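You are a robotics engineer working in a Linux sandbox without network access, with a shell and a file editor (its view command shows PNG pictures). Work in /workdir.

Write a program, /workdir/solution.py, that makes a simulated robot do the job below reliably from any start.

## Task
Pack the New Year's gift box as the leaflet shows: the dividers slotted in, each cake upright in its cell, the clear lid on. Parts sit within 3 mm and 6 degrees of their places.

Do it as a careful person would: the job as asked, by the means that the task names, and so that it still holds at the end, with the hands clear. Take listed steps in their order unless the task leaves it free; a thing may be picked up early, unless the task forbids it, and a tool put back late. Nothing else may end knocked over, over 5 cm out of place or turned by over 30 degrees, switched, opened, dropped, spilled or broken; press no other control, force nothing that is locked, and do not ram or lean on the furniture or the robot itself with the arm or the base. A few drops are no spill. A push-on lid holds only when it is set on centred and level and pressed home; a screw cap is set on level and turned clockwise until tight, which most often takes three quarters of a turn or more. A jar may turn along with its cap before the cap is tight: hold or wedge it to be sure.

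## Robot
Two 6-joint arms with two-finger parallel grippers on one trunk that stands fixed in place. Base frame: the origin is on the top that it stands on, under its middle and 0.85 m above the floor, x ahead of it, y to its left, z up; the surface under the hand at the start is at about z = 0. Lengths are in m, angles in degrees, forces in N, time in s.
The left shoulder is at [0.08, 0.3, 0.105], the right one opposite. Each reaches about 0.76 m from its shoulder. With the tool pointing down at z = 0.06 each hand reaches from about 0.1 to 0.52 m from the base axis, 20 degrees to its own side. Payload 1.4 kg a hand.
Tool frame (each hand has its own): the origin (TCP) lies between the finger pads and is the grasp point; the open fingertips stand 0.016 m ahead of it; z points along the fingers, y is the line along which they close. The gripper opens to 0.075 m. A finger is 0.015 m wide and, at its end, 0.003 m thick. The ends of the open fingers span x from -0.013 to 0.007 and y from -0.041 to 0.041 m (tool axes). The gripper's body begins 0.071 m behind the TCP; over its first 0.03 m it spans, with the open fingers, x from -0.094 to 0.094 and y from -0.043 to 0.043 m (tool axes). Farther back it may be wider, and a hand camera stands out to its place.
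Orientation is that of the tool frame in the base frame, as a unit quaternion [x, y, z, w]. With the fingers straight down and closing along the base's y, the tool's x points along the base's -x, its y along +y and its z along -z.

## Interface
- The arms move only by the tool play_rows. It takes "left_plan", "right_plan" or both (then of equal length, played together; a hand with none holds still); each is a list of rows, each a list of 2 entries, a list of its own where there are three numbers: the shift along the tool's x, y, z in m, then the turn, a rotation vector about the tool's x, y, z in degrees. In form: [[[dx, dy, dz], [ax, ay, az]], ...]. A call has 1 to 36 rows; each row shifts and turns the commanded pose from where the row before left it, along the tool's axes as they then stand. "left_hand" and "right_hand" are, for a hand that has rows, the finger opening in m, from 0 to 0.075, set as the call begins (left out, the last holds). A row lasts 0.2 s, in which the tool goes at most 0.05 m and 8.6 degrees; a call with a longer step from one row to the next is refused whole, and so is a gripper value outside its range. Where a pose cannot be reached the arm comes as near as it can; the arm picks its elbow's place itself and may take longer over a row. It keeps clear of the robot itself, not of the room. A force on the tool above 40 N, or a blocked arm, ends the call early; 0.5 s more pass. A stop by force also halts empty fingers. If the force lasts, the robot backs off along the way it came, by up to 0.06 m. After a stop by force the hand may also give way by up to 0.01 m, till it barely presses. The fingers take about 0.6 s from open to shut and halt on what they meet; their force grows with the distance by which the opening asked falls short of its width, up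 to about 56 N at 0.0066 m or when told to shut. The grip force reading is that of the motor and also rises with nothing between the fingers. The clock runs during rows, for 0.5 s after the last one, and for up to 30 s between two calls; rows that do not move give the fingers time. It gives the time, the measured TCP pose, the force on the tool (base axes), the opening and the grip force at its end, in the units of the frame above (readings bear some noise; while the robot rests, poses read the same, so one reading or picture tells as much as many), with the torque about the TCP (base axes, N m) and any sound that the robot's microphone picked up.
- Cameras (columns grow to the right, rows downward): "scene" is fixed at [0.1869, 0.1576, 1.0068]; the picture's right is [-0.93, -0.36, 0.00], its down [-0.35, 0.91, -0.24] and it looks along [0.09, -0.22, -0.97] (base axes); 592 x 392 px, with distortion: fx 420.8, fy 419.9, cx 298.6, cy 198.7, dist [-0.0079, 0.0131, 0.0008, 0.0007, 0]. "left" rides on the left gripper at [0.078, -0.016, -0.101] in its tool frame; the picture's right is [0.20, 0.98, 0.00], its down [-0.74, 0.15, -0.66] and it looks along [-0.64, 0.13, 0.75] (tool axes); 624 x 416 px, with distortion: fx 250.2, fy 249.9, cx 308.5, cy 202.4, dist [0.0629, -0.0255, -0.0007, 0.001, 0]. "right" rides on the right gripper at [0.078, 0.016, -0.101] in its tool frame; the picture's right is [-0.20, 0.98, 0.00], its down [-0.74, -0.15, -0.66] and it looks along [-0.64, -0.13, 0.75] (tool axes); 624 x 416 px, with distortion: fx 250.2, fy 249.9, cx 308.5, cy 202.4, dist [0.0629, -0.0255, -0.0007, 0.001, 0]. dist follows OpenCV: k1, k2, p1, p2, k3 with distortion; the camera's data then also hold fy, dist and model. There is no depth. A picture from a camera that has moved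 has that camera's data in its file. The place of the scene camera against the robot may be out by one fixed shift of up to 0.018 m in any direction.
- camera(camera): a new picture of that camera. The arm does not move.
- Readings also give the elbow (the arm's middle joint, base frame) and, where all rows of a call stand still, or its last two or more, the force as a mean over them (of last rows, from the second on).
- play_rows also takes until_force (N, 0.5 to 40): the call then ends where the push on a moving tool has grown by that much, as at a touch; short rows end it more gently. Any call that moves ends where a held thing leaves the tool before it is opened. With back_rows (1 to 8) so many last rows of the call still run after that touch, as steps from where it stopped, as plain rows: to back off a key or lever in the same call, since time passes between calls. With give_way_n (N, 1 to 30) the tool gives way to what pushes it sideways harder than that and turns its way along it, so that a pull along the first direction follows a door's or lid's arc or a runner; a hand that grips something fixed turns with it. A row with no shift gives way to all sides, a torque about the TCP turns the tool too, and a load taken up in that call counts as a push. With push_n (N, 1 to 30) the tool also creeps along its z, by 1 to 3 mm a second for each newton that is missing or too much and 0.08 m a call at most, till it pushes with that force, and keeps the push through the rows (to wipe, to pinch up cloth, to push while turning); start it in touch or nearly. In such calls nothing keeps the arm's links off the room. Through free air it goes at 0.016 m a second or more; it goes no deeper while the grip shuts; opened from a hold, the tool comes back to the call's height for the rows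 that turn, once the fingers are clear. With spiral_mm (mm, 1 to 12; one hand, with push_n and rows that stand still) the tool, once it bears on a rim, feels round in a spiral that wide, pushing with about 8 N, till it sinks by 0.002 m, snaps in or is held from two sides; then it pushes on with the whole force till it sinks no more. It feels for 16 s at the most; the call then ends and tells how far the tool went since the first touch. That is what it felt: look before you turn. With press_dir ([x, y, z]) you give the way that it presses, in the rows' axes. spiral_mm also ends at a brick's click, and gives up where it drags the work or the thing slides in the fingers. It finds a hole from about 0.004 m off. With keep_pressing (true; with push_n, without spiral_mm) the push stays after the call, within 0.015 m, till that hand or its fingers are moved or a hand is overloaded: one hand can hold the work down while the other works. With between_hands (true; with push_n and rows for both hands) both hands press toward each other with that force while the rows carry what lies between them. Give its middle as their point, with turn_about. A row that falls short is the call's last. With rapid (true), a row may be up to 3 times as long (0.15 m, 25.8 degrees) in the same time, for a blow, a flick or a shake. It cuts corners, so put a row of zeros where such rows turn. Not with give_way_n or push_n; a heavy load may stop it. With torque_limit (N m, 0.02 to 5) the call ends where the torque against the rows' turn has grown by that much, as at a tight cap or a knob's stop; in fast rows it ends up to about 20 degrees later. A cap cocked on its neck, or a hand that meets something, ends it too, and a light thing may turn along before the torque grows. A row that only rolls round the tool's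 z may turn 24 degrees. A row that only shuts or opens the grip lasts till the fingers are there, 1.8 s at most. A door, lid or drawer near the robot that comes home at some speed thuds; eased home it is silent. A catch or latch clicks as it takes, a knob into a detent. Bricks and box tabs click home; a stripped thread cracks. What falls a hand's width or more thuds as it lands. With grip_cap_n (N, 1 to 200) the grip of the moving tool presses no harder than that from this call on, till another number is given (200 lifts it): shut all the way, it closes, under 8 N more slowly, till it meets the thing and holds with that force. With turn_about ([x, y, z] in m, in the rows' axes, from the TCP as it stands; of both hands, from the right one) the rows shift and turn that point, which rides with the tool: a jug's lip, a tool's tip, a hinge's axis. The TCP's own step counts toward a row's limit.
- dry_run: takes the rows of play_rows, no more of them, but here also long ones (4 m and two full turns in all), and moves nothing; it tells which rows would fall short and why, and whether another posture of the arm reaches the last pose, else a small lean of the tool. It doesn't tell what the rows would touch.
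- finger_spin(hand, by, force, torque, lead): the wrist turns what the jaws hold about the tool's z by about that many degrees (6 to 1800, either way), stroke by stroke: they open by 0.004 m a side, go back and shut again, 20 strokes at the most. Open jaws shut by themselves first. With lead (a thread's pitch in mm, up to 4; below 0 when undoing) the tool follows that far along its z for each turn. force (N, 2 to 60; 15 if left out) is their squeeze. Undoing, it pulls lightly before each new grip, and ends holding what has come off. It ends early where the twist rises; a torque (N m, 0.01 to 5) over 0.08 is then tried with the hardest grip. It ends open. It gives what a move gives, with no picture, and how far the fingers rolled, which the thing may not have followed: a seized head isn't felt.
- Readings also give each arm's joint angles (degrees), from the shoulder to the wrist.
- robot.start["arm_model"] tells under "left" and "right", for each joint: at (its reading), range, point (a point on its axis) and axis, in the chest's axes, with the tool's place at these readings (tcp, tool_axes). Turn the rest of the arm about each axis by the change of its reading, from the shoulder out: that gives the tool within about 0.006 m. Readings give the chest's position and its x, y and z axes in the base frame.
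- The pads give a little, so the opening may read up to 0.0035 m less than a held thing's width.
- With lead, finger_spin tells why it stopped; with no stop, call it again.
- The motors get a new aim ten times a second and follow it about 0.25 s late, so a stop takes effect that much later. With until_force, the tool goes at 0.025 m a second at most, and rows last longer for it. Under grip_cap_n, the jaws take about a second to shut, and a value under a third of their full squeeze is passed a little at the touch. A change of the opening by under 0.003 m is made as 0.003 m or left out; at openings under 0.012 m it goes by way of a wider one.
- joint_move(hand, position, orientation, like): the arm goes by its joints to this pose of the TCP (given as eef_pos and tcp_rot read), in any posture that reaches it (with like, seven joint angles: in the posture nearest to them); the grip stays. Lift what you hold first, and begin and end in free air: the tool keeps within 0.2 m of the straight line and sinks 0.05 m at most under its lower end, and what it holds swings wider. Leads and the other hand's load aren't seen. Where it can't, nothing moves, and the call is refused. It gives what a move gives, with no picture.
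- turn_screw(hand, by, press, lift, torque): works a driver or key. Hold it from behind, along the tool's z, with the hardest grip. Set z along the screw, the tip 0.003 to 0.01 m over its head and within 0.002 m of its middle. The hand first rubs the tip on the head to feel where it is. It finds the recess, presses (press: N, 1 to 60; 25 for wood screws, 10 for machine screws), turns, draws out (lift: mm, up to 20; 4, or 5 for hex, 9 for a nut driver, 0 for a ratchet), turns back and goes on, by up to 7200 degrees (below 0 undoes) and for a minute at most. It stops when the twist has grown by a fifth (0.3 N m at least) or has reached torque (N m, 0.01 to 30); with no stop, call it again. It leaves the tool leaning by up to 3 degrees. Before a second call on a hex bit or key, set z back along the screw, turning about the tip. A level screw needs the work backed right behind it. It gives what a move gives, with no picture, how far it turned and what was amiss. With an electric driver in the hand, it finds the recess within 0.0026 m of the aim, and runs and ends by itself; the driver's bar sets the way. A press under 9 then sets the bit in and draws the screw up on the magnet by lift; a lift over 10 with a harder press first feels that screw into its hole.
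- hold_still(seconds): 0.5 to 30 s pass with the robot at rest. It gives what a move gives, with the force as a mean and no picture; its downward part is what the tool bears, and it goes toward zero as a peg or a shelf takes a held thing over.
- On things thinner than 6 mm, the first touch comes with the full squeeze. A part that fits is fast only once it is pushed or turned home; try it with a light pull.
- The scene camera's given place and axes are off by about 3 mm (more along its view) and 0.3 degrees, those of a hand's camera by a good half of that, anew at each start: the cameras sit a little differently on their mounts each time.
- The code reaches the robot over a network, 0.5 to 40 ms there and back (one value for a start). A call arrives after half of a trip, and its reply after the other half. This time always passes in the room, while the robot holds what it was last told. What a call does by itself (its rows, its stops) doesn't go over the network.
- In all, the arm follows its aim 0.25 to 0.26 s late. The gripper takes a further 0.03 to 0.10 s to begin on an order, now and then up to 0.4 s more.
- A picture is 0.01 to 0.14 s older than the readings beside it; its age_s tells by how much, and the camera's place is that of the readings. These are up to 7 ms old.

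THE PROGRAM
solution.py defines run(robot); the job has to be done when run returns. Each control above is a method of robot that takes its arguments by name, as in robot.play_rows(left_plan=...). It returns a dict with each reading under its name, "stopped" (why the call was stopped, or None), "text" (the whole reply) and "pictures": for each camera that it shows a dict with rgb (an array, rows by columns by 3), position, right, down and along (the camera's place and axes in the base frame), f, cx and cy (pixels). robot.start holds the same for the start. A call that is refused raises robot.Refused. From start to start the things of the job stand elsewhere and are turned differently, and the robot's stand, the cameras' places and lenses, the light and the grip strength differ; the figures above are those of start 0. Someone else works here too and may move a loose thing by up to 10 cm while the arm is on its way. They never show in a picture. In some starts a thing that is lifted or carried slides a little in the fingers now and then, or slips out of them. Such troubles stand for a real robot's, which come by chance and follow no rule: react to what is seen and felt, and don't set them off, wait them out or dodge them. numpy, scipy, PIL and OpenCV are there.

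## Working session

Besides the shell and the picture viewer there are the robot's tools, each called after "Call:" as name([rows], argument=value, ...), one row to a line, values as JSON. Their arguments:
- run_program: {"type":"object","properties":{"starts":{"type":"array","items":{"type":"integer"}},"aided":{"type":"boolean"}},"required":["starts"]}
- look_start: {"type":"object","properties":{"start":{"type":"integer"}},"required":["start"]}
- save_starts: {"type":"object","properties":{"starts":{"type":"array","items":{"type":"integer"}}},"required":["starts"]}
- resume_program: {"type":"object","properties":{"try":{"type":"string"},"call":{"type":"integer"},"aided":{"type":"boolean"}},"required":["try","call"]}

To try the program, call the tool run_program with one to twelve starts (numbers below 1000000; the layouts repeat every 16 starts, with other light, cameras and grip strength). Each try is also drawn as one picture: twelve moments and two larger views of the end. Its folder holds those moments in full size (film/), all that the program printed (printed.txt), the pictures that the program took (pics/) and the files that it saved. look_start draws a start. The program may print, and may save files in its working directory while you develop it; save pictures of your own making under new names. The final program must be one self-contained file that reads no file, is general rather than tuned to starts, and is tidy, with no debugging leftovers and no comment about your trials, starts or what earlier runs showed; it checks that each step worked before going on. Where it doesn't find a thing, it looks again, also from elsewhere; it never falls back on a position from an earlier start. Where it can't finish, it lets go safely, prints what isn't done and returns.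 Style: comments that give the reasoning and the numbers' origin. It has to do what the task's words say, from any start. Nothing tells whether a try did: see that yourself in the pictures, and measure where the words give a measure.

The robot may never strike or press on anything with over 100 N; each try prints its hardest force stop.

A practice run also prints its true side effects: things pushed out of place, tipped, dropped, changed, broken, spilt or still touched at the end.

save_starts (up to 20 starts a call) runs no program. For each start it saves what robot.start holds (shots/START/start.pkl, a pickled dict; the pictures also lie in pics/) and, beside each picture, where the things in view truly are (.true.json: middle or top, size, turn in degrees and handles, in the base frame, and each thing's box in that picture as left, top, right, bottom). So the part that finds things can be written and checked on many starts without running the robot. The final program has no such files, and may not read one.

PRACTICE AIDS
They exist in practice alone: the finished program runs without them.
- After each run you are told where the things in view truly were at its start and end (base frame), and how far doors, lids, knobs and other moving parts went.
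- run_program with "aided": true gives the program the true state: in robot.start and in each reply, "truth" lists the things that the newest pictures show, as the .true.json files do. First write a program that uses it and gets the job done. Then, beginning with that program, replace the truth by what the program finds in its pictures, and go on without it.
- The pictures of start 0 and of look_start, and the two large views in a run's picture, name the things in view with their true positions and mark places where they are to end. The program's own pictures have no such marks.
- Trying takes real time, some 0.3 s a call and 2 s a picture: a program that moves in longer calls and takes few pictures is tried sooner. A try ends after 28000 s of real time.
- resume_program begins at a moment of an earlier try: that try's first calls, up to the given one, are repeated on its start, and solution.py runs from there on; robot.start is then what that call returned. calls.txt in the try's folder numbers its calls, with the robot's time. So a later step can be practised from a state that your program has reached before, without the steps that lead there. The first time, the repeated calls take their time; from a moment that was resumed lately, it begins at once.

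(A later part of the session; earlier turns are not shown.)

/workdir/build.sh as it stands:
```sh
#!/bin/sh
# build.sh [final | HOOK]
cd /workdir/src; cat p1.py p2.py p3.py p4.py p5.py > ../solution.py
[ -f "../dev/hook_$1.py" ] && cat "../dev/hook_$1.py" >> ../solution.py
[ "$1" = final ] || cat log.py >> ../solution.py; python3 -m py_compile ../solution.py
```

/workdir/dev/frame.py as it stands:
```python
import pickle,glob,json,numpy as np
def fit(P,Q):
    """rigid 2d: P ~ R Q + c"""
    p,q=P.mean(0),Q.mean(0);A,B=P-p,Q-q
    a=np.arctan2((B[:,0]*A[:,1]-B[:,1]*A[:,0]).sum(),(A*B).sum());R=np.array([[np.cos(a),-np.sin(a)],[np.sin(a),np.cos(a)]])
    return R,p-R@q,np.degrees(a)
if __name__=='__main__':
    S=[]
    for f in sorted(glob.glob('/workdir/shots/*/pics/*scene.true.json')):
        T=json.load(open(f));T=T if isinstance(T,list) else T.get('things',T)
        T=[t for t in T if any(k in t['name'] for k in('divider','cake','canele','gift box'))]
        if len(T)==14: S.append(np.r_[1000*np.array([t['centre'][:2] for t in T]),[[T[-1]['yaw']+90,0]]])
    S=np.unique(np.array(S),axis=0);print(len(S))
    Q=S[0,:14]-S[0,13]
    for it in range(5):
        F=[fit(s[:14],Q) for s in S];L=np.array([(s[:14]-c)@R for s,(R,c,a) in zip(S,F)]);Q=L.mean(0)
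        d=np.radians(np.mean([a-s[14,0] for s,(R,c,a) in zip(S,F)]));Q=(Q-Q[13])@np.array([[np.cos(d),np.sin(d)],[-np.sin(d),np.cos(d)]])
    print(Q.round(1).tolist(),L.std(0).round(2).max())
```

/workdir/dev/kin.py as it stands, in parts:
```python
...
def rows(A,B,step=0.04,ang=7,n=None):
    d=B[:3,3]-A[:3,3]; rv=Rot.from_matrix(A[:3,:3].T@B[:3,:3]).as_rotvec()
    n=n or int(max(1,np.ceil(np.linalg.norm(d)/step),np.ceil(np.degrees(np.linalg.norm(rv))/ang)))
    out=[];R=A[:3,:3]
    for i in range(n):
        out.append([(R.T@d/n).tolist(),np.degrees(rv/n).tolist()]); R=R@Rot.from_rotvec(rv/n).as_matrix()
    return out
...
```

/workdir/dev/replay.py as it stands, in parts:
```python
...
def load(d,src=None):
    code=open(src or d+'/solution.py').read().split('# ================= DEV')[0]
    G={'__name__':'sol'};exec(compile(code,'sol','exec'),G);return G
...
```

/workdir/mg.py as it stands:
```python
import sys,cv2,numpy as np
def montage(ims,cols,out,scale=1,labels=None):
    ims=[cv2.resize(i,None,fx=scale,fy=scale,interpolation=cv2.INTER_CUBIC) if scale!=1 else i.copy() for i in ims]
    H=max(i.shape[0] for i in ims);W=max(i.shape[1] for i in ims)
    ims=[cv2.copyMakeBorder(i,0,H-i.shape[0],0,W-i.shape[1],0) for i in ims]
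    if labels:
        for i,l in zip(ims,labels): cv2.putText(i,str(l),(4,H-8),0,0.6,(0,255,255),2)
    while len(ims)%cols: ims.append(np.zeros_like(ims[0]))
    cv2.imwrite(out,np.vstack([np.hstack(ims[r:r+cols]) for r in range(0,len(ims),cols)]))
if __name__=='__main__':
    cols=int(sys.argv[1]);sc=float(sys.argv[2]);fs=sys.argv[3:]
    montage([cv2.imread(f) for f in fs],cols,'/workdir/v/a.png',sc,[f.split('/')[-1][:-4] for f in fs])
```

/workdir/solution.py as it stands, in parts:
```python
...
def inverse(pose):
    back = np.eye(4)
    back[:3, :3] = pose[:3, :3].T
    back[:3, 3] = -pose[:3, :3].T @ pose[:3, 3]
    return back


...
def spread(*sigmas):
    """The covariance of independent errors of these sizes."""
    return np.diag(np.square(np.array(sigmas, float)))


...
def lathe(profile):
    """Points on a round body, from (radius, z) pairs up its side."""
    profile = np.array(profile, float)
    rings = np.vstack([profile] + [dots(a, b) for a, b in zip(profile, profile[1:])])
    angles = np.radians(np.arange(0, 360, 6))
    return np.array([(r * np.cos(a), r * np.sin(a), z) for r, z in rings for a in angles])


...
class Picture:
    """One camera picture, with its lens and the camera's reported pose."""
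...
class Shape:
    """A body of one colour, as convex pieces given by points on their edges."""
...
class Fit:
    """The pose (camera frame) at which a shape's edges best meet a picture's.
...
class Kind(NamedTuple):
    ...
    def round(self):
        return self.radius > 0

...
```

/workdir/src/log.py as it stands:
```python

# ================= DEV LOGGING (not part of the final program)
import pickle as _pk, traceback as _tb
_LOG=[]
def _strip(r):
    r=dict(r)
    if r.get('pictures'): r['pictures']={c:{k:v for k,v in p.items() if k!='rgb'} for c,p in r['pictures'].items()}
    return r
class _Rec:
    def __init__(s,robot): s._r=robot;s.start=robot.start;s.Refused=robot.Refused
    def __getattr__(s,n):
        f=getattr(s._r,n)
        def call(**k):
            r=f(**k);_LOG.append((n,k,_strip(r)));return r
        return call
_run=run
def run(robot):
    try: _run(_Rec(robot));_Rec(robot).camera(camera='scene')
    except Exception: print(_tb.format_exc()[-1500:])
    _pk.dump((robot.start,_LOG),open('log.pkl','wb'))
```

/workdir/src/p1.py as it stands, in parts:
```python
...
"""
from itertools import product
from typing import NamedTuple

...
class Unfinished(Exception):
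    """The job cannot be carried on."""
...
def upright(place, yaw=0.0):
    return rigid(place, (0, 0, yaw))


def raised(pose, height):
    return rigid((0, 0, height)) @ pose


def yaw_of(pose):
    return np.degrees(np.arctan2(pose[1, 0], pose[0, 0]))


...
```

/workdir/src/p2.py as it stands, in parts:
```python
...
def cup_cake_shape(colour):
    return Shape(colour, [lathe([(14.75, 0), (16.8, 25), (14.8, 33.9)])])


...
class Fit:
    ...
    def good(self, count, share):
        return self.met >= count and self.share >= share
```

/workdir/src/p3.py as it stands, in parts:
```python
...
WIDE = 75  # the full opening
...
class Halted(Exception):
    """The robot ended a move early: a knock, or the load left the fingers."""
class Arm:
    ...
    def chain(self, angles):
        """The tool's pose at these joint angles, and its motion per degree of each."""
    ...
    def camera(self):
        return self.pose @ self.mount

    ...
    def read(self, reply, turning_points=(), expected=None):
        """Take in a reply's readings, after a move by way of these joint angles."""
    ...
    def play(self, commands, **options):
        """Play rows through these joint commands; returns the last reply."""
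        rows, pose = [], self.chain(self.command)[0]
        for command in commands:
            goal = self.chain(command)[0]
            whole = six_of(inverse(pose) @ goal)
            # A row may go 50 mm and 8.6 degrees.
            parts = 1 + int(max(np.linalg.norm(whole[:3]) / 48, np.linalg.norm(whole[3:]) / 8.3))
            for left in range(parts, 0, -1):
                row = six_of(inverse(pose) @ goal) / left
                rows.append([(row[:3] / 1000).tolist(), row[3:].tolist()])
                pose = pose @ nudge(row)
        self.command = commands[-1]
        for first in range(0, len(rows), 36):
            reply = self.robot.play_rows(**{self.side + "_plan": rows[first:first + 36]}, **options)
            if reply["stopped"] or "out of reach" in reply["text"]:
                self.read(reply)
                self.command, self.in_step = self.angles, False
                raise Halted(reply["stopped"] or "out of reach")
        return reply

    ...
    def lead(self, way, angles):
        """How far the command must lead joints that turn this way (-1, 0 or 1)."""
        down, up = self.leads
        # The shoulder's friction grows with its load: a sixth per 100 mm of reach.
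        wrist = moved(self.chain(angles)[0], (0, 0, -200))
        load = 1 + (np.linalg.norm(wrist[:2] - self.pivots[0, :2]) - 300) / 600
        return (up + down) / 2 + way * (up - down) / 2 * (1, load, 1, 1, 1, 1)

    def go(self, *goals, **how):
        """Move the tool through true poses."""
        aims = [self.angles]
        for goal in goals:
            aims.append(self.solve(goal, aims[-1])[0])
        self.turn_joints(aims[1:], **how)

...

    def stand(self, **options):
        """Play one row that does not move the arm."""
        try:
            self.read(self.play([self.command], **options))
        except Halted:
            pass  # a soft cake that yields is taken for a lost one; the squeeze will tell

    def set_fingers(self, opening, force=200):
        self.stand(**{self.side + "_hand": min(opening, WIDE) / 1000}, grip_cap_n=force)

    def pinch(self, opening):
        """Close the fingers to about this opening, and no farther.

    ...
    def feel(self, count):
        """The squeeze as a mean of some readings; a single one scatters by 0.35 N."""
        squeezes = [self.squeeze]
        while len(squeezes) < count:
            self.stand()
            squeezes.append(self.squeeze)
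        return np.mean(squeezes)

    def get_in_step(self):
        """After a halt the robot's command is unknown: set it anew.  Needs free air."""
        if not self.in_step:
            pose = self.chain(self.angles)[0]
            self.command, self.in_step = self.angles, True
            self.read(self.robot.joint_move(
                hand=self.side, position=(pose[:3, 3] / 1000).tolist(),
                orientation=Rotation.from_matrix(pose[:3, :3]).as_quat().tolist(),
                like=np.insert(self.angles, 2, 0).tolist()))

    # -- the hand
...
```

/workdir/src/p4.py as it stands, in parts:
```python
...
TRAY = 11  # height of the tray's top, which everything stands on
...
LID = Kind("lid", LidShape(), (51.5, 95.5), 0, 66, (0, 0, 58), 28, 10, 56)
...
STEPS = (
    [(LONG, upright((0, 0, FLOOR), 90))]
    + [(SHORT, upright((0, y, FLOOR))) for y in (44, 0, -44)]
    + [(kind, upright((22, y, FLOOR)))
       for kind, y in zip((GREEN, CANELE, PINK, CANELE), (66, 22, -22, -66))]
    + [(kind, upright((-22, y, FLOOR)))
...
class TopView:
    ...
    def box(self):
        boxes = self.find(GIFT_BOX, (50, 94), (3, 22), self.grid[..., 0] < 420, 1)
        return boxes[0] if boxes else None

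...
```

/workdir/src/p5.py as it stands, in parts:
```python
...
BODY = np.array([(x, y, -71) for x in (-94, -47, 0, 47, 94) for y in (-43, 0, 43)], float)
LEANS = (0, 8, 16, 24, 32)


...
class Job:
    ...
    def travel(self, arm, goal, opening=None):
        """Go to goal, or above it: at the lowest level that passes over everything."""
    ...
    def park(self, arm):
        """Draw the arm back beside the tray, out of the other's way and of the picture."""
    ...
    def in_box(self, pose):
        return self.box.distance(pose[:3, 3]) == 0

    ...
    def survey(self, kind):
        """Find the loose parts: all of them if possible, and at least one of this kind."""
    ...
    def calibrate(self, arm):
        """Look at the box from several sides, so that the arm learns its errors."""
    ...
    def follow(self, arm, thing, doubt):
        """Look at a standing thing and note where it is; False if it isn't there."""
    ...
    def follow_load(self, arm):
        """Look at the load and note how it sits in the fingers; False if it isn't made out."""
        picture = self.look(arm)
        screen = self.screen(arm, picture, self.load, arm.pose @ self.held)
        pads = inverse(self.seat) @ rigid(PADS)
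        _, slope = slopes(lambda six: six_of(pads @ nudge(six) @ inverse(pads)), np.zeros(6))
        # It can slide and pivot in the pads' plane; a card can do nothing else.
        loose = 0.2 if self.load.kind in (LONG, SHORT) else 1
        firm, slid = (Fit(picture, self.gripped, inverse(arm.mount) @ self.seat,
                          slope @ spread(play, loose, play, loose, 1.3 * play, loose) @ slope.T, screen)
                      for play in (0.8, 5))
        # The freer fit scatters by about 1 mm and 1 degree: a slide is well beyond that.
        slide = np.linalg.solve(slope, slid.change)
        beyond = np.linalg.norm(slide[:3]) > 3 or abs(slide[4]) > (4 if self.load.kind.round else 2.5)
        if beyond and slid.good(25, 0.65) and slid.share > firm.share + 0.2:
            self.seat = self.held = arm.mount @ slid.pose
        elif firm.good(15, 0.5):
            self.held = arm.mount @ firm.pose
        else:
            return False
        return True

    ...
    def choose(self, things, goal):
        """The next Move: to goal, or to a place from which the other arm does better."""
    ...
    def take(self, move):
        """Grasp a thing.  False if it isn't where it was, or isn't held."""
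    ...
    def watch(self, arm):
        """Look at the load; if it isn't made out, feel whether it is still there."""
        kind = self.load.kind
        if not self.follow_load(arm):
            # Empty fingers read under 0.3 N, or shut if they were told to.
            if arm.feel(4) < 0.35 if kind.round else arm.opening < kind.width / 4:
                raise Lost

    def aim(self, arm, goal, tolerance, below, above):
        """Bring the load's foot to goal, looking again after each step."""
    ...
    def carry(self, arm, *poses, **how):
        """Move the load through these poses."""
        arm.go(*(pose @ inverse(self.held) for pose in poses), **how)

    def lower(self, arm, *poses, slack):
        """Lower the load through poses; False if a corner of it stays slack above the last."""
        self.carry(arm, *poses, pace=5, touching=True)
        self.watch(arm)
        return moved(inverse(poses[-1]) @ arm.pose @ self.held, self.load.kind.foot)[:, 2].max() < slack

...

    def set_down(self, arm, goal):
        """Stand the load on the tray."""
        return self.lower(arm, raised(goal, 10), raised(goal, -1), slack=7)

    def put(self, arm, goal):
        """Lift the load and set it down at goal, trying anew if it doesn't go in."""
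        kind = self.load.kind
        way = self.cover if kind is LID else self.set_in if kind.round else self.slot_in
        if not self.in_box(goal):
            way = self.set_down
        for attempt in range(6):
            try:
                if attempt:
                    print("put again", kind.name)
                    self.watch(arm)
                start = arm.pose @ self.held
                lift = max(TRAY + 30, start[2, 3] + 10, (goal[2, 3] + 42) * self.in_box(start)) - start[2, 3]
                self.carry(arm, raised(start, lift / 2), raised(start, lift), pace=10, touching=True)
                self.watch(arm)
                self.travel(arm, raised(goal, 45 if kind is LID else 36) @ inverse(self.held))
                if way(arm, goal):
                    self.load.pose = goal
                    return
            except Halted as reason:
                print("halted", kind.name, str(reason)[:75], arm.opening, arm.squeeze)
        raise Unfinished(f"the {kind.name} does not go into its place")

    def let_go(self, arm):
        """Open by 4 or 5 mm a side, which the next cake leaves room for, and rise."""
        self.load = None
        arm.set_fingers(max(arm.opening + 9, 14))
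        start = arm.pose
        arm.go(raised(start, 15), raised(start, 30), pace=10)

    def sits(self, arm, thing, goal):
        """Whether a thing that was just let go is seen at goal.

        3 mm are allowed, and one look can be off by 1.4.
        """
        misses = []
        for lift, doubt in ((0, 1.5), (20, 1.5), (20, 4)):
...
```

```bash
cd /workdir && rm -f v/cakes/*; (python3 dev/cakeset.py 030_start101 030_start102 & python3 dev/cakeset.py 030_start103 030_start104; wait) 2>&1 | tail -4
cat > dev/dome.py <<'E'
import sys;sys.path.insert(0,'/workdir/dev')
from replay import *
G=load('', '/workdir/solution.py');globals().update({k:G[k] for k in 'Picture Fit Shape lathe inverse spread moved'.split()})
recs=[r for f in sorted(glob.glob('/workdir/v/cakes/*.pkl')) for r in pickle.load(open(f,'rb')) if not r['held'] and r['kind']!='canele' and not r['tilt']]
prof={'flat':[(14.75,0),(16.8,25),(14.8,33.9)],
 'dome':[(14.75,0),(16.8,25),(14.8,33.9),(8,37),(1,38)],
 'dome2':[(14.75,0),(16.8,25),(14.6,33.5),(9,36.8),(1,38)],
 'dome3':[(14.75,0),(16.8,25),(14.6,33),(9,37.8)],
 'dome4':[(14.75,0),(16.8,25),(14.4,33.9),(6,38)],
 }
res={}
for r in recs:
    p=Picture(r['data']);p.hidden=r['hidden']
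    g=inverse(r['cam'])@r['pose'];eye=inverse(g)[:3,3]-(0,0,34);ang=np.degrees(np.arctan2(np.hypot(*eye[:2]),eye[2]))
    for k,pr in prof.items():
        sh=Shape('green' if 'green' in r['kind'] else 'pink',[lathe(pr)])
        f=Fit(p,sh,g,r['cov']+spread(4,4,.5,.3,.3,1),r['screen'])
        if f.due>50: res.setdefault((int(ang//8)*8,k),[]).append((f.share,f.change[2]))
for k in sorted(res): print(k,len(res[k]),np.mean(res[k],0).round(3).tolist())
E
python3 dev/dome.py
```

```text
030_start103 89
030_start104 85
030_start101 95
030_start102 84
(24, 'dome') 3 [0.888, -0.073]
(24, 'dome2') 3 [0.874, 0.009]
(24, 'dome3') 3 [0.9, 0.087]
(24, 'dome4') 3 [0.865, 0.023]
(24, 'flat') 3 [0.888, -0.073]
(32, 'dome') 14 [0.941, -0.055]
(32, 'dome2') 14 [0.931, 0.73]
(32, 'dome3') 15 [0.92, 1.174]
(32, 'dome4') 14 [0.933, 0.622]
(32, 'flat') 14 [0.941, -0.055]
(40, 'dome') 24 [0.97, 0.508]
(40, 'dome2') 22 [0.973, 1.581]
(40, 'dome3') 22 [0.97, 2.329]
(40, 'dome4') 22 [0.973, 1.329]
(40, 'flat') 24 [0.97, 0.508]
(48, 'dome') 18 [0.951, -0.128]
(48, 'dome2') 17 [0.954, 0.776]
(48, 'dome3') 20 [0.921, 0.888]
(48, 'dome4') 17 [0.952, 0.481]
(48, 'flat') 18 [0.951, -0.127]
(56, 'dome') 11 [0.888, -0.78]
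(56, 'dome2') 11 [0.898, 0.131]
(56, 'dome3') 11 [0.81, -0.464]
(56, 'dome4') 11 [0.902, -0.184]
(56, 'flat') 11 [0.888, -0.777]
(64, 'dome') 4 [0.855, 0.772]
(64, 'dome2') 4 [0.981, 1.351]
(64, 'dome3') 4 [0.883, 0.071]
(64, 'dome4') 4 [0.986, 1.331]
(64, 'flat') 4 [0.865, 0.318]
```

```bash
cd /workdir && python3 - <<'E'
import re
s=open('dev/dome.py').read()
a=s.index(" 'dome':");b=s.index(" }\n")
s=s[:a]+" 'r1':[(14.75,0),(16.8,25),(15.3,32.4),(14.2,34),(6,38)],\n 'r2':[(14.75,0),(16.8,25),(15.2,33),(6,38)],\n 'r3':[(14.75,0),(16.8,25),(15,33.3),(8,37.2)],\n"+s[b:]
open('dev/dome.py','w').write(s)
E
python3 dev/dome.py
```

```text
(24, 'flat') 3 [0.888, -0.073]
(24, 'r1') 3 [0.941, -0.124]
(24, 'r2') 2 [0.883, -0.124]
(24, 'r3') 2 [0.892, -0.069]
(32, 'flat') 14 [0.941, -0.055]
(32, 'r1') 15 [0.927, 0.485]
(32, 'r2') 14 [0.935, 0.19]
(32, 'r3') 14 [0.933, 0.23]
(40, 'flat') 24 [0.97, 0.508]
(40, 'r1') 25 [0.957, 1.186]
(40, 'r2') 22 [0.978, 1.085]
(40, 'r3') 24 [0.971, 0.972]
(48, 'flat') 18 [0.951, -0.127]
(48, 'r1') 19 [0.942, 0.44]
(48, 'r2') 17 [0.954, 0.559]
(48, 'r3') 18 [0.949, 0.412]
(56, 'flat') 11 [0.888, -0.777]
(56, 'r1') 11 [0.897, -0.262]
(56, 'r2') 11 [0.857, 0.3]
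(56, 'r3') 11 [0.896, -0.029]
(64, 'flat') 4 [0.865, 0.318]
(64, 'r1') 4 [0.992, 1.152]
(64, 'r2') 4 [0.961, 1.494]
(64, 'r3') 4 [0.989, 1.295]
```

```bash
cd /workdir && python3 - <<'E'
import pickle
s,L=pickle.load(open('runs/030_start101/log.pkl','rb'))
for t in s['truth']: print({k:v for k,v in t.items() if k in('name','centre','size','foot_top_z')})
E
cat dev/check.py; cat dev/offs.py
```

```text
{'name': 'long divider', 'centre': [0.477, -0.09, 0.025], 'size': [0.174, 0.002, 0.027], 'foot_top_z': [0.011, 0.038]}
{'name': 'short divider', 'centre': [0.445, -0.092, 0.025], 'size': [0.086, 0.002, 0.027], 'foot_top_z': [0.011, 0.038]}
{'name': 'short divider', 'centre': [0.413, -0.095, 0.025], 'size': [0.086, 0.002, 0.027], 'foot_top_z': [0.011, 0.038]}
{'name': 'short divider', 'centre': [0.381, -0.097, 0.025], 'size': [0.086, 0.002, 0.027], 'foot_top_z': [0.011, 0.038]}
{'name': 'green tea cake', 'centre': [0.244, 0.17, 0.03], 'size': [0.033, 0.033, 0.038], 'foot_top_z': [0.011, 0.049]}
{'name': 'canele', 'centre': [0.367, 0.242, 0.03], 'size': [0.033, 0.033, 0.038], 'foot_top_z': [0.011, 0.049]}
{'name': 'strawberry cake', 'centre': [0.529, -0.122, 0.03], 'size': [0.033, 0.033, 0.038], 'foot_top_z': [0.011, 0.049]}
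{'name': 'canele', 'centre': [0.303, 0.237, 0.03], 'size': [0.033, 0.033, 0.038], 'foot_top_z': [0.011, 0.049]}
{'name': 'canele', 'centre': [0.372, 0.179, 0.03], 'size': [0.033, 0.033, 0.038], 'foot_top_z': [0.011, 0.049]}
{'name': 'strawberry cake', 'centre': [0.239, 0.233, 0.03], 'size': [0.033, 0.033, 0.038], 'foot_top_z': [0.011, 0.049]}
{'name': 'canele', 'centre': [0.308, 0.175, 0.03], 'size': [0.033, 0.033, 0.038], 'foot_top_z': [0.011, 0.049]}
{'name': 'green tea cake', 'centre': [0.523, -0.042, 0.03], 'size': [0.033, 0.033, 0.038], 'foot_top_z': [0.011, 0.049]}
{'name': 'gift box lid', 'centre': [0.482, 0.151, 0.044], 'size': [0.191, 0.103, 0.066], 'foot_top_z': [0.011, 0.077]}
{'name': 'shop scale tare button', 'centre': [0.371, 0.379, 0.064]}
{'name': 'rusk pouch', 'centre': [0.382, -0.297, 0.011], 'size': [0.1, 0.18, 0.022], 'foot_top_z': [0.0, 0.022]}
{'name': 'rusk pouch', 'centre': [0.39, -0.412, 0.011], 'size': [0.1, 0.18, 0.023], 'foot_top_z': [0.0, 0.023]}
"""check.py PREFIX... : final offsets in the box frame, from the truth of aided runs"""
import pickle,glob,sys,numpy as np
SL={'long divider':[(0,0,30,90)],'short divider':[(0,y,30,0) for y in(44,0,-44)],'green tea cake':[(22,66,35,None),(-22,-66,35,None)],
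'strawberry cake':[(22,-22,35,None),(-22,22,35,None)],'canele':[(22,22,35,None),(22,-66,35,None),(-22,66,35,None),(-22,-22,35,None)],'gift box lid':[(0,0,49,90)]}
def check(T,c,yaw):
    a=np.radians(yaw);R=np.array([[np.cos(a),np.sin(a)],[-np.sin(a),np.cos(a)]]);out=[];ok=True
    for n,S in SL.items():
        for x,y,z,w in S:
            C=[(R@(1000*np.array(t['centre'][:2])-c)-(x,y),t) for t in T if t['name']==n]
            if not C: out.append(n[0]+'?');ok=False;continue
            d,t=min(C,key=lambda e:np.linalg.norm(e[0]));m=np.linalg.norm(d);dz=1000*t['centre'][2]-z
            dw=0 if w is None else (t['yaw']-yaw-w+90)%180-90
            bad=m>3 or abs(dz)>1.5 or abs(dw)>5 or t.get('tilt',0)>5;ok&=not bad
            out.append('%s%.1f'%('L' if 'lid' in n else n[0],m)+('!(%.0f,%.0f,%s)'%(dz,dw,t.get('tilt')) if bad else ''))
    return ('OK  ' if ok else 'BAD ')+' '.join(out)
if __name__=='__main__':
  for f in sorted(sum([glob.glob(f'/workdir/runs/{a}*/log.pkl') for a in sys.argv[1:]],[])):
    s,log=pickle.load(open(f,'rb'))
    R=[r for n,k,r in log if isinstance(r,dict)]
    b=[t for r in R for t in r.get('truth',[]) if t['name']=='gift box']
    if not b: print(f,'no truth');continue
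    print(f[14:-8],len(log),check(R[-1]['truth'],1000*np.array(b[-1]['centre'][:2]),b[-1]['yaw']+90))
"""offs.py PREFIX: true offsets of cakes: before release, after rising, at the end"""
import sys,re;sys.path.insert(0,'/workdir/dev')
from frame import *
np.set_printoptions(precision=1,suppress=True,sign=' ',floatmode='fixed')
Q=np.array([[179.6, -16.2], [147.6, -16.1], [115.6, -15.9], [83.5, -15.8], [-33.3, 260.7], [95.1, 323.2], [229.2, -51.4], [31.0, 323.4], [94.8, 260.1], [-33.1, 323.8], [30.8, 260.6], [229.6, 28.5], [202.7, 223.7]])
CELLS=[(x,y) for x in(22,-22) for y in(66,22,-22,-66)]
isc=lambda t:'cake' in t['name'] or 'canele' in t['name']
ALL=[]
for f in sorted(sum([glob.glob(f'/workdir/runs/{a}*/log.pkl') for a in sys.argv[1:]],[])):
    s,log=pickle.load(open(f,'rb'));T=[t for t in s.get('truth',[]) if any(k in t['name'] for k in('divider','cake','canele','gift box lid'))]
    if len(T)!=13: continue
    R,c,a=fit(1000*np.array([t['centre'][:2] for t in T]),Q);a=np.radians(a-.3);R=np.array([[np.cos(a),-np.sin(a)],[np.sin(a),np.cos(a)]])
    loc=lambda t:(1000*np.array(t['centre'][:2])-c)@R
    b=np.mean([loc(t) for n,k,r in log[150:] for t in r.get('truth',[]) if t['name']=='gift box'],0)
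    E=log[-1][2]['truth'];D=[loc(t) for t in E if 'divider' in t['name']]
    if len(D)<4: continue
    o=np.array([(b[0]+D[0][0])/2,(b[1]*2+sum(d[1] for d in D[1:]))/5])
    def off(T,cell):
        C=[loc(t)-o-cell for t in T if isc(t) and t['centre'][2]<.043];C=[d for d in C if np.linalg.norm(d)<10]
        return C[0] if C else None
    P=[l for l in open(f[:-7]+'printed.txt') if re.match('(green|straw|canele)',l)]
    if 'v' in sys.argv: print(f[14:-8])
    for j,cell in enumerate(CELLS):
        rel=[i for i,(n,k,r) in enumerate(log) if 'grip_cap_n' in k and max(k.get('left_hand',0),k.get('right_hand',0))>.0365 and log[i-1][0]=='camera' and off(log[i-1][2]['truth'],cell) is not None
             and np.linalg.norm(((1000*np.array(r[('left' if 'left_hand' in k else 'right')+'_eef_pos'][:2])-c)@R)-cell)<21]
        if not rel or off(E,cell) is None: continue
        i=rel[-1];A=off(log[i-1][2]['truth'],cell);B=off(log[i+2][2]['truth'],cell);F=off(E,cell)
        t=min([t for t in log[i-1][2]['truth'] if isc(t)],key=lambda t:np.linalg.norm(loc(t)-o-cell))
        if 'v' in sys.argv: print('  ',i+1,'lr'['right_hand' in log[i][1]],'held',A,'z%.0f tilt %s'%(1000*t['centre'][2]-35,t['tilt']),'free',B,'end',F,'%.1f'%np.linalg.norm(F),P[j].strip() if len(P)==8 else '')
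        if B is not None: ALL.append(np.r_[A,B,F])
A=np.array(ALL);print(len(A),'mean',A.mean(0),'sd',A.std(0),'end norm p50/90/max',np.percentile(np.linalg.norm(A[:,4:],axis=1),[50,90,100]),'release sd',(A[:,2:4]-A[:,:2]).std(0),'later sd',(A[:,4:]-A[:,2:4]).std(0))
```

```bash
cd /workdir && python3 - <<'E'
def sub(f,a,b):
    s=open(f).read();assert s.count(a)==1,(f,a,s.count(a));open(f,'w').write(s.replace(a,b))
sub('src/p2.py','lathe([(14.75, 0), (16.8, 25), (14.8, 33.9)])','lathe([(14.75, 0), (16.8, 25), (15, 33.5), (8, 37.2)])')
sub('src/p3.py','''        """Play one row that does not move the arm."""
        try:
            self.read(self.play([self.command], **options))
''','''        """Play one row that does not move the arm."""
        try:
            # With the last move's lead left in its command, it would creep on by up to 6.
            resting = self.angles + self.lead(0, self.angles)
            if abs(self.command - resting).max() > 0.3:
                self.read(self.play([resting]))
            self.read(self.play([self.command], **options))
''')
s=open('src/p3.py').read()
a=s.index('    def stand(');b=s.index('    def set_fingers')
s=s[:a]+'''    def stand(self, **options):
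        """Play one row that does not move the arm."""
        # With the last move's lead left in its command, it would creep on by up to 6.
        resting = self.angles + self.lead(0, self.angles)
        if abs(self.command - resting).max() > 0.3:
            with suppress(Halted):
                self.read(self.play([resting]))
        # The robot takes a soft cake that yields for a lost one; the squeeze will tell.
        with suppress(Halted):
            self.read(self.play([self.command], **options))

'''+s[b:]
open('src/p3.py','w').write(s)
sub('src/p1.py','from itertools import product\n','from contextlib import suppress\nfrom itertools import product\n')
sub('src/p3.py','''            reply = self.robot.play_rows(**{self.side + "_plan": rows[first:first + 36]}, **options)
''','''            options[self.side + "_plan"] = rows[first:first + 36]
            try:
                reply = self.robot.play_rows(**options)
            except self.robot.Refused as refusal:
                raise Halted(refusal) from refusal
''')
sub('src/p3.py','''        if not self.in_step:
            pose = self.chain(self.angles)[0]
            self.command, self.in_step = self.angles, True
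            self.read(self.robot.joint_move(
                hand=self.side, position=(pose[:3, 3] / 1000).tolist(),
                orientation=Rotation.from_matrix(pose[:3, :3]).as_quat().tolist(),
                like=np.insert(self.angles, 2, 0).tolist()))
''','''        if self.in_step:
            return
        pose = self.chain(self.angles)[0]
        with suppress(self.robot.Refused):  # then it is tried again on the next trip
            reply = self.robot.joint_move(
                hand=self.side, position=(pose[:3, 3] / 1000).tolist(),
                orientation=Rotation.from_matrix(pose[:3, :3]).as_quat().tolist(),
                like=np.insert(self.angles, 2, 0).tolist())
            self.command, self.in_step = self.angles, True
            self.read(reply)
''')
sub('src/p5.py','''        if beyond and slid.good(25, 0.65) and slid.share > firm.share + 0.2:
''','''        if beyond and slid.good(max(25, firm.met + 15), max(0.65, firm.share + 0.2)):
''')
sub('src/p5.py','''            if arm.feel(4) < 0.35 if kind.round else arm.opening < kind.width / 4:
                raise Lost
''','''            squeeze = arm.feel(4)
            if squeeze < 0.35 if kind.round else arm.opening < kind.width / 4:
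                raise Lost
''')
s=open('src/p5.py').read()
a=s.index('    def set_down(')
s=s[:a]+'''    def set_down(self, arm, goal):
        """Stand the load on the tray, or a divider in its rack."""
        return self.aim(arm, raised(goal, 22), 2, 5, 6) and self.lower(arm, raised(goal, -1), slack=7)

    def put(self, arm, goal):
        """Lift the load and set it at goal; False if it doesn't go in, try as we may."""
        kind = self.load.kind
        way = self.cover if kind is LID else self.set_in if kind.round else self.slot_in
        if not self.in_box(goal):
            way = self.set_down
        for attempt in range(4):
            with suppress(Halted):
                if attempt:
                    self.watch(arm)
                start = arm.pose @ self.held
                lift = max(TRAY + (47 if self.in_box(start) else 30) - start[2, 3], 10)
                self.carry(arm, raised(start, lift / 2), raised(start, lift), pace=10, touching=True)
                self.watch(arm)
                self.travel(arm, raised(goal, 45 if kind is LID else 36) @ inverse(self.held))
                if way(arm, goal):
                    return True
        return False

    def let_go(self, arm):
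        """Open by 4 or 5 mm a side, which the next cake leaves room for, and rise."""
        if self.load:
            pose = arm.pose @ self.held
            self.load.pose, self.load = upright(pose[:3, 3], yaw_of(pose)), None
        arm.set_fingers(max(arm.opening + 9, 14))
        start = arm.pose
        arm.go(raised(start, 15), raised(start, 30), pace=10)

    def carry_out(self, move):
        """Make a move.  What doesn't go in is put back, to be gripped anew."""
        try:
            if self.take(move) and not self.put(move.arm, move.goal):
                self.put(move.arm, move.thing.pose)
        finally:
            self.let_go(move.arm)

    def sits(self, arm, thing, goal):
        """Whether a thing that was just let go is seen at goal.

        3 mm are allowed, and one look can be off by 1.4.
        """
        misses = []
        for lift, doubt in ((0, 2), (20, 2), (20, 5)):
            if lift:
                arm.go(raised(arm.pose, lift), pace=20, opening=WIDE)
            if self.follow(arm, thing, doubt):
                misses.append((thing.place - goal[:3, 3])[:2])
                if np.linalg.norm(np.mean(misses, 0)) < 1.5 + 0.3 * len(misses):
                    return True
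        if not misses:
            self.loose.remove(thing)
        return False

    def step(self, kind, slot):
        """Pack one part, starting afresh whenever something goes amiss."""
        for _ in range(8):
            with suppress(Halted, Lost):
                self.survey(kind)
                goal = self.box.pose @ slot
                things = [thing for thing in self.loose if thing.kind is kind]
                move = self.choose([thing for thing in things if self.in_box(thing.pose)] or things, goal)
                if move is None:
                    raise Unfinished(f"no arm can bring a {kind.name} to its place")
                self.calibrate(move.arm)
                self.carry_out(move)
                if self.in_box(move.thing.pose) and self.sits(move.arm, move.thing, goal):
                    self.loose.remove(move.thing)
                    self.packed.append(move.thing)
                    return
        raise Unfinished(f"a {kind.name} could not be packed")


def run(robot):
    job = Job(robot)
    try:
        for kind, slot in STEPS:
            job.step(kind, slot)
    except Unfinished as reason:
        left = ", ".join(kind.name for kind, _ in STEPS[len(job.packed):])
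        print(f"Stopped, as {reason}.  Not packed: {left}.")
    for arm in job.arms:
        with suppress(Halted):
            job.park(arm)
'''
s=s.replace('''LEANS = (0, 8, 16, 24, 32)
''','''LEANS = (0, 8, 16, 24, 32)  # leaning outward, a hand reaches up to 130 farther
RELAY_COST = 10  # a second grasp is about as risky as an elbow at 58 degrees over the box
''')
s=s.replace('''        try:
            if self.take(move) and not self.put(move.arm, move.goal):
                self.put(move.arm, move.thing.pose)
        finally:
            self.let_go(move.arm)
''','''        with suppress(Halted, Lost):
            if self.take(move) and not self.put(move.arm, move.goal):
                self.put(move.arm, move.thing.pose)
        self.let_go(move.arm)
''').replace('''            with suppress(Halted, Lost):
                self.survey(kind)''','''            with suppress(Halted):
                self.survey(kind)''')
open('src/p5.py','w').write(s)
open('src/log.py','w').write('''

# ================= DEV LOGGING (not part of the final program)
import pickle as _pk, traceback as _tb
_LOG=[]
def _strip(r):
    r=dict(r)
    if r.get('pictures'): r['pictures']={c:{k:v for k,v in p.items() if k!='rgb'} for c,p in r['pictures'].items()}
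    return r
class _Rec:
    def __init__(s,robot): s._r=robot;s.start=robot.start;s.Refused=robot.Refused
    def __getattr__(s,n):
        f=getattr(s._r,n)
        def call(**k):
            try: r=f(**k)
            except s.Refused as e: _LOG.append((n,dict(k),str(e)));print(len(_LOG),'refused',str(e)[:80]);raise
            _LOG.append((n,dict(k),_strip(r)))
            if r.get('stopped'): print(len(_LOG),r['stopped'][:70])
            return r
        return call
def _tell(name):
    f=getattr(Job,name)
    def w(s,*a,**k):
        try: r=f(s,*a,**k)
        except Lost:
            if name=='put': print(len(_LOG),'lost',len(s.packed))
            raise
        if not r: print(len(_LOG),name,'no',len(s.packed))
        return r
    setattr(Job,name,w)
for _n in 'take close_on put slot_in cover set_in set_down sits'.split(): _tell(_n)
_run=run
def run(robot):
    try: _run(_Rec(robot));_Rec(robot).camera(camera='scene')
    except Exception: print(_tb.format_exc()[-1500:])
    _pk.dump((robot.start,_LOG),open('log.pkl','wb'))
''')
E
./build.sh && grep -n "astray" src/p5.py
```

```text
129:        astray = [thing for thing in self.loose if self.in_box(thing.pose) and thing not in self.packed]
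137:            found = astray + view.loose_things(self.box, due)
```

```bash
cd /workdir && sed -i 's/ if self.in_box(thing.pose) and thing not in self.packed\]/ if self.in_box(thing.pose)]/' src/p5.py && ./build.sh
```

```text
(no output)
```

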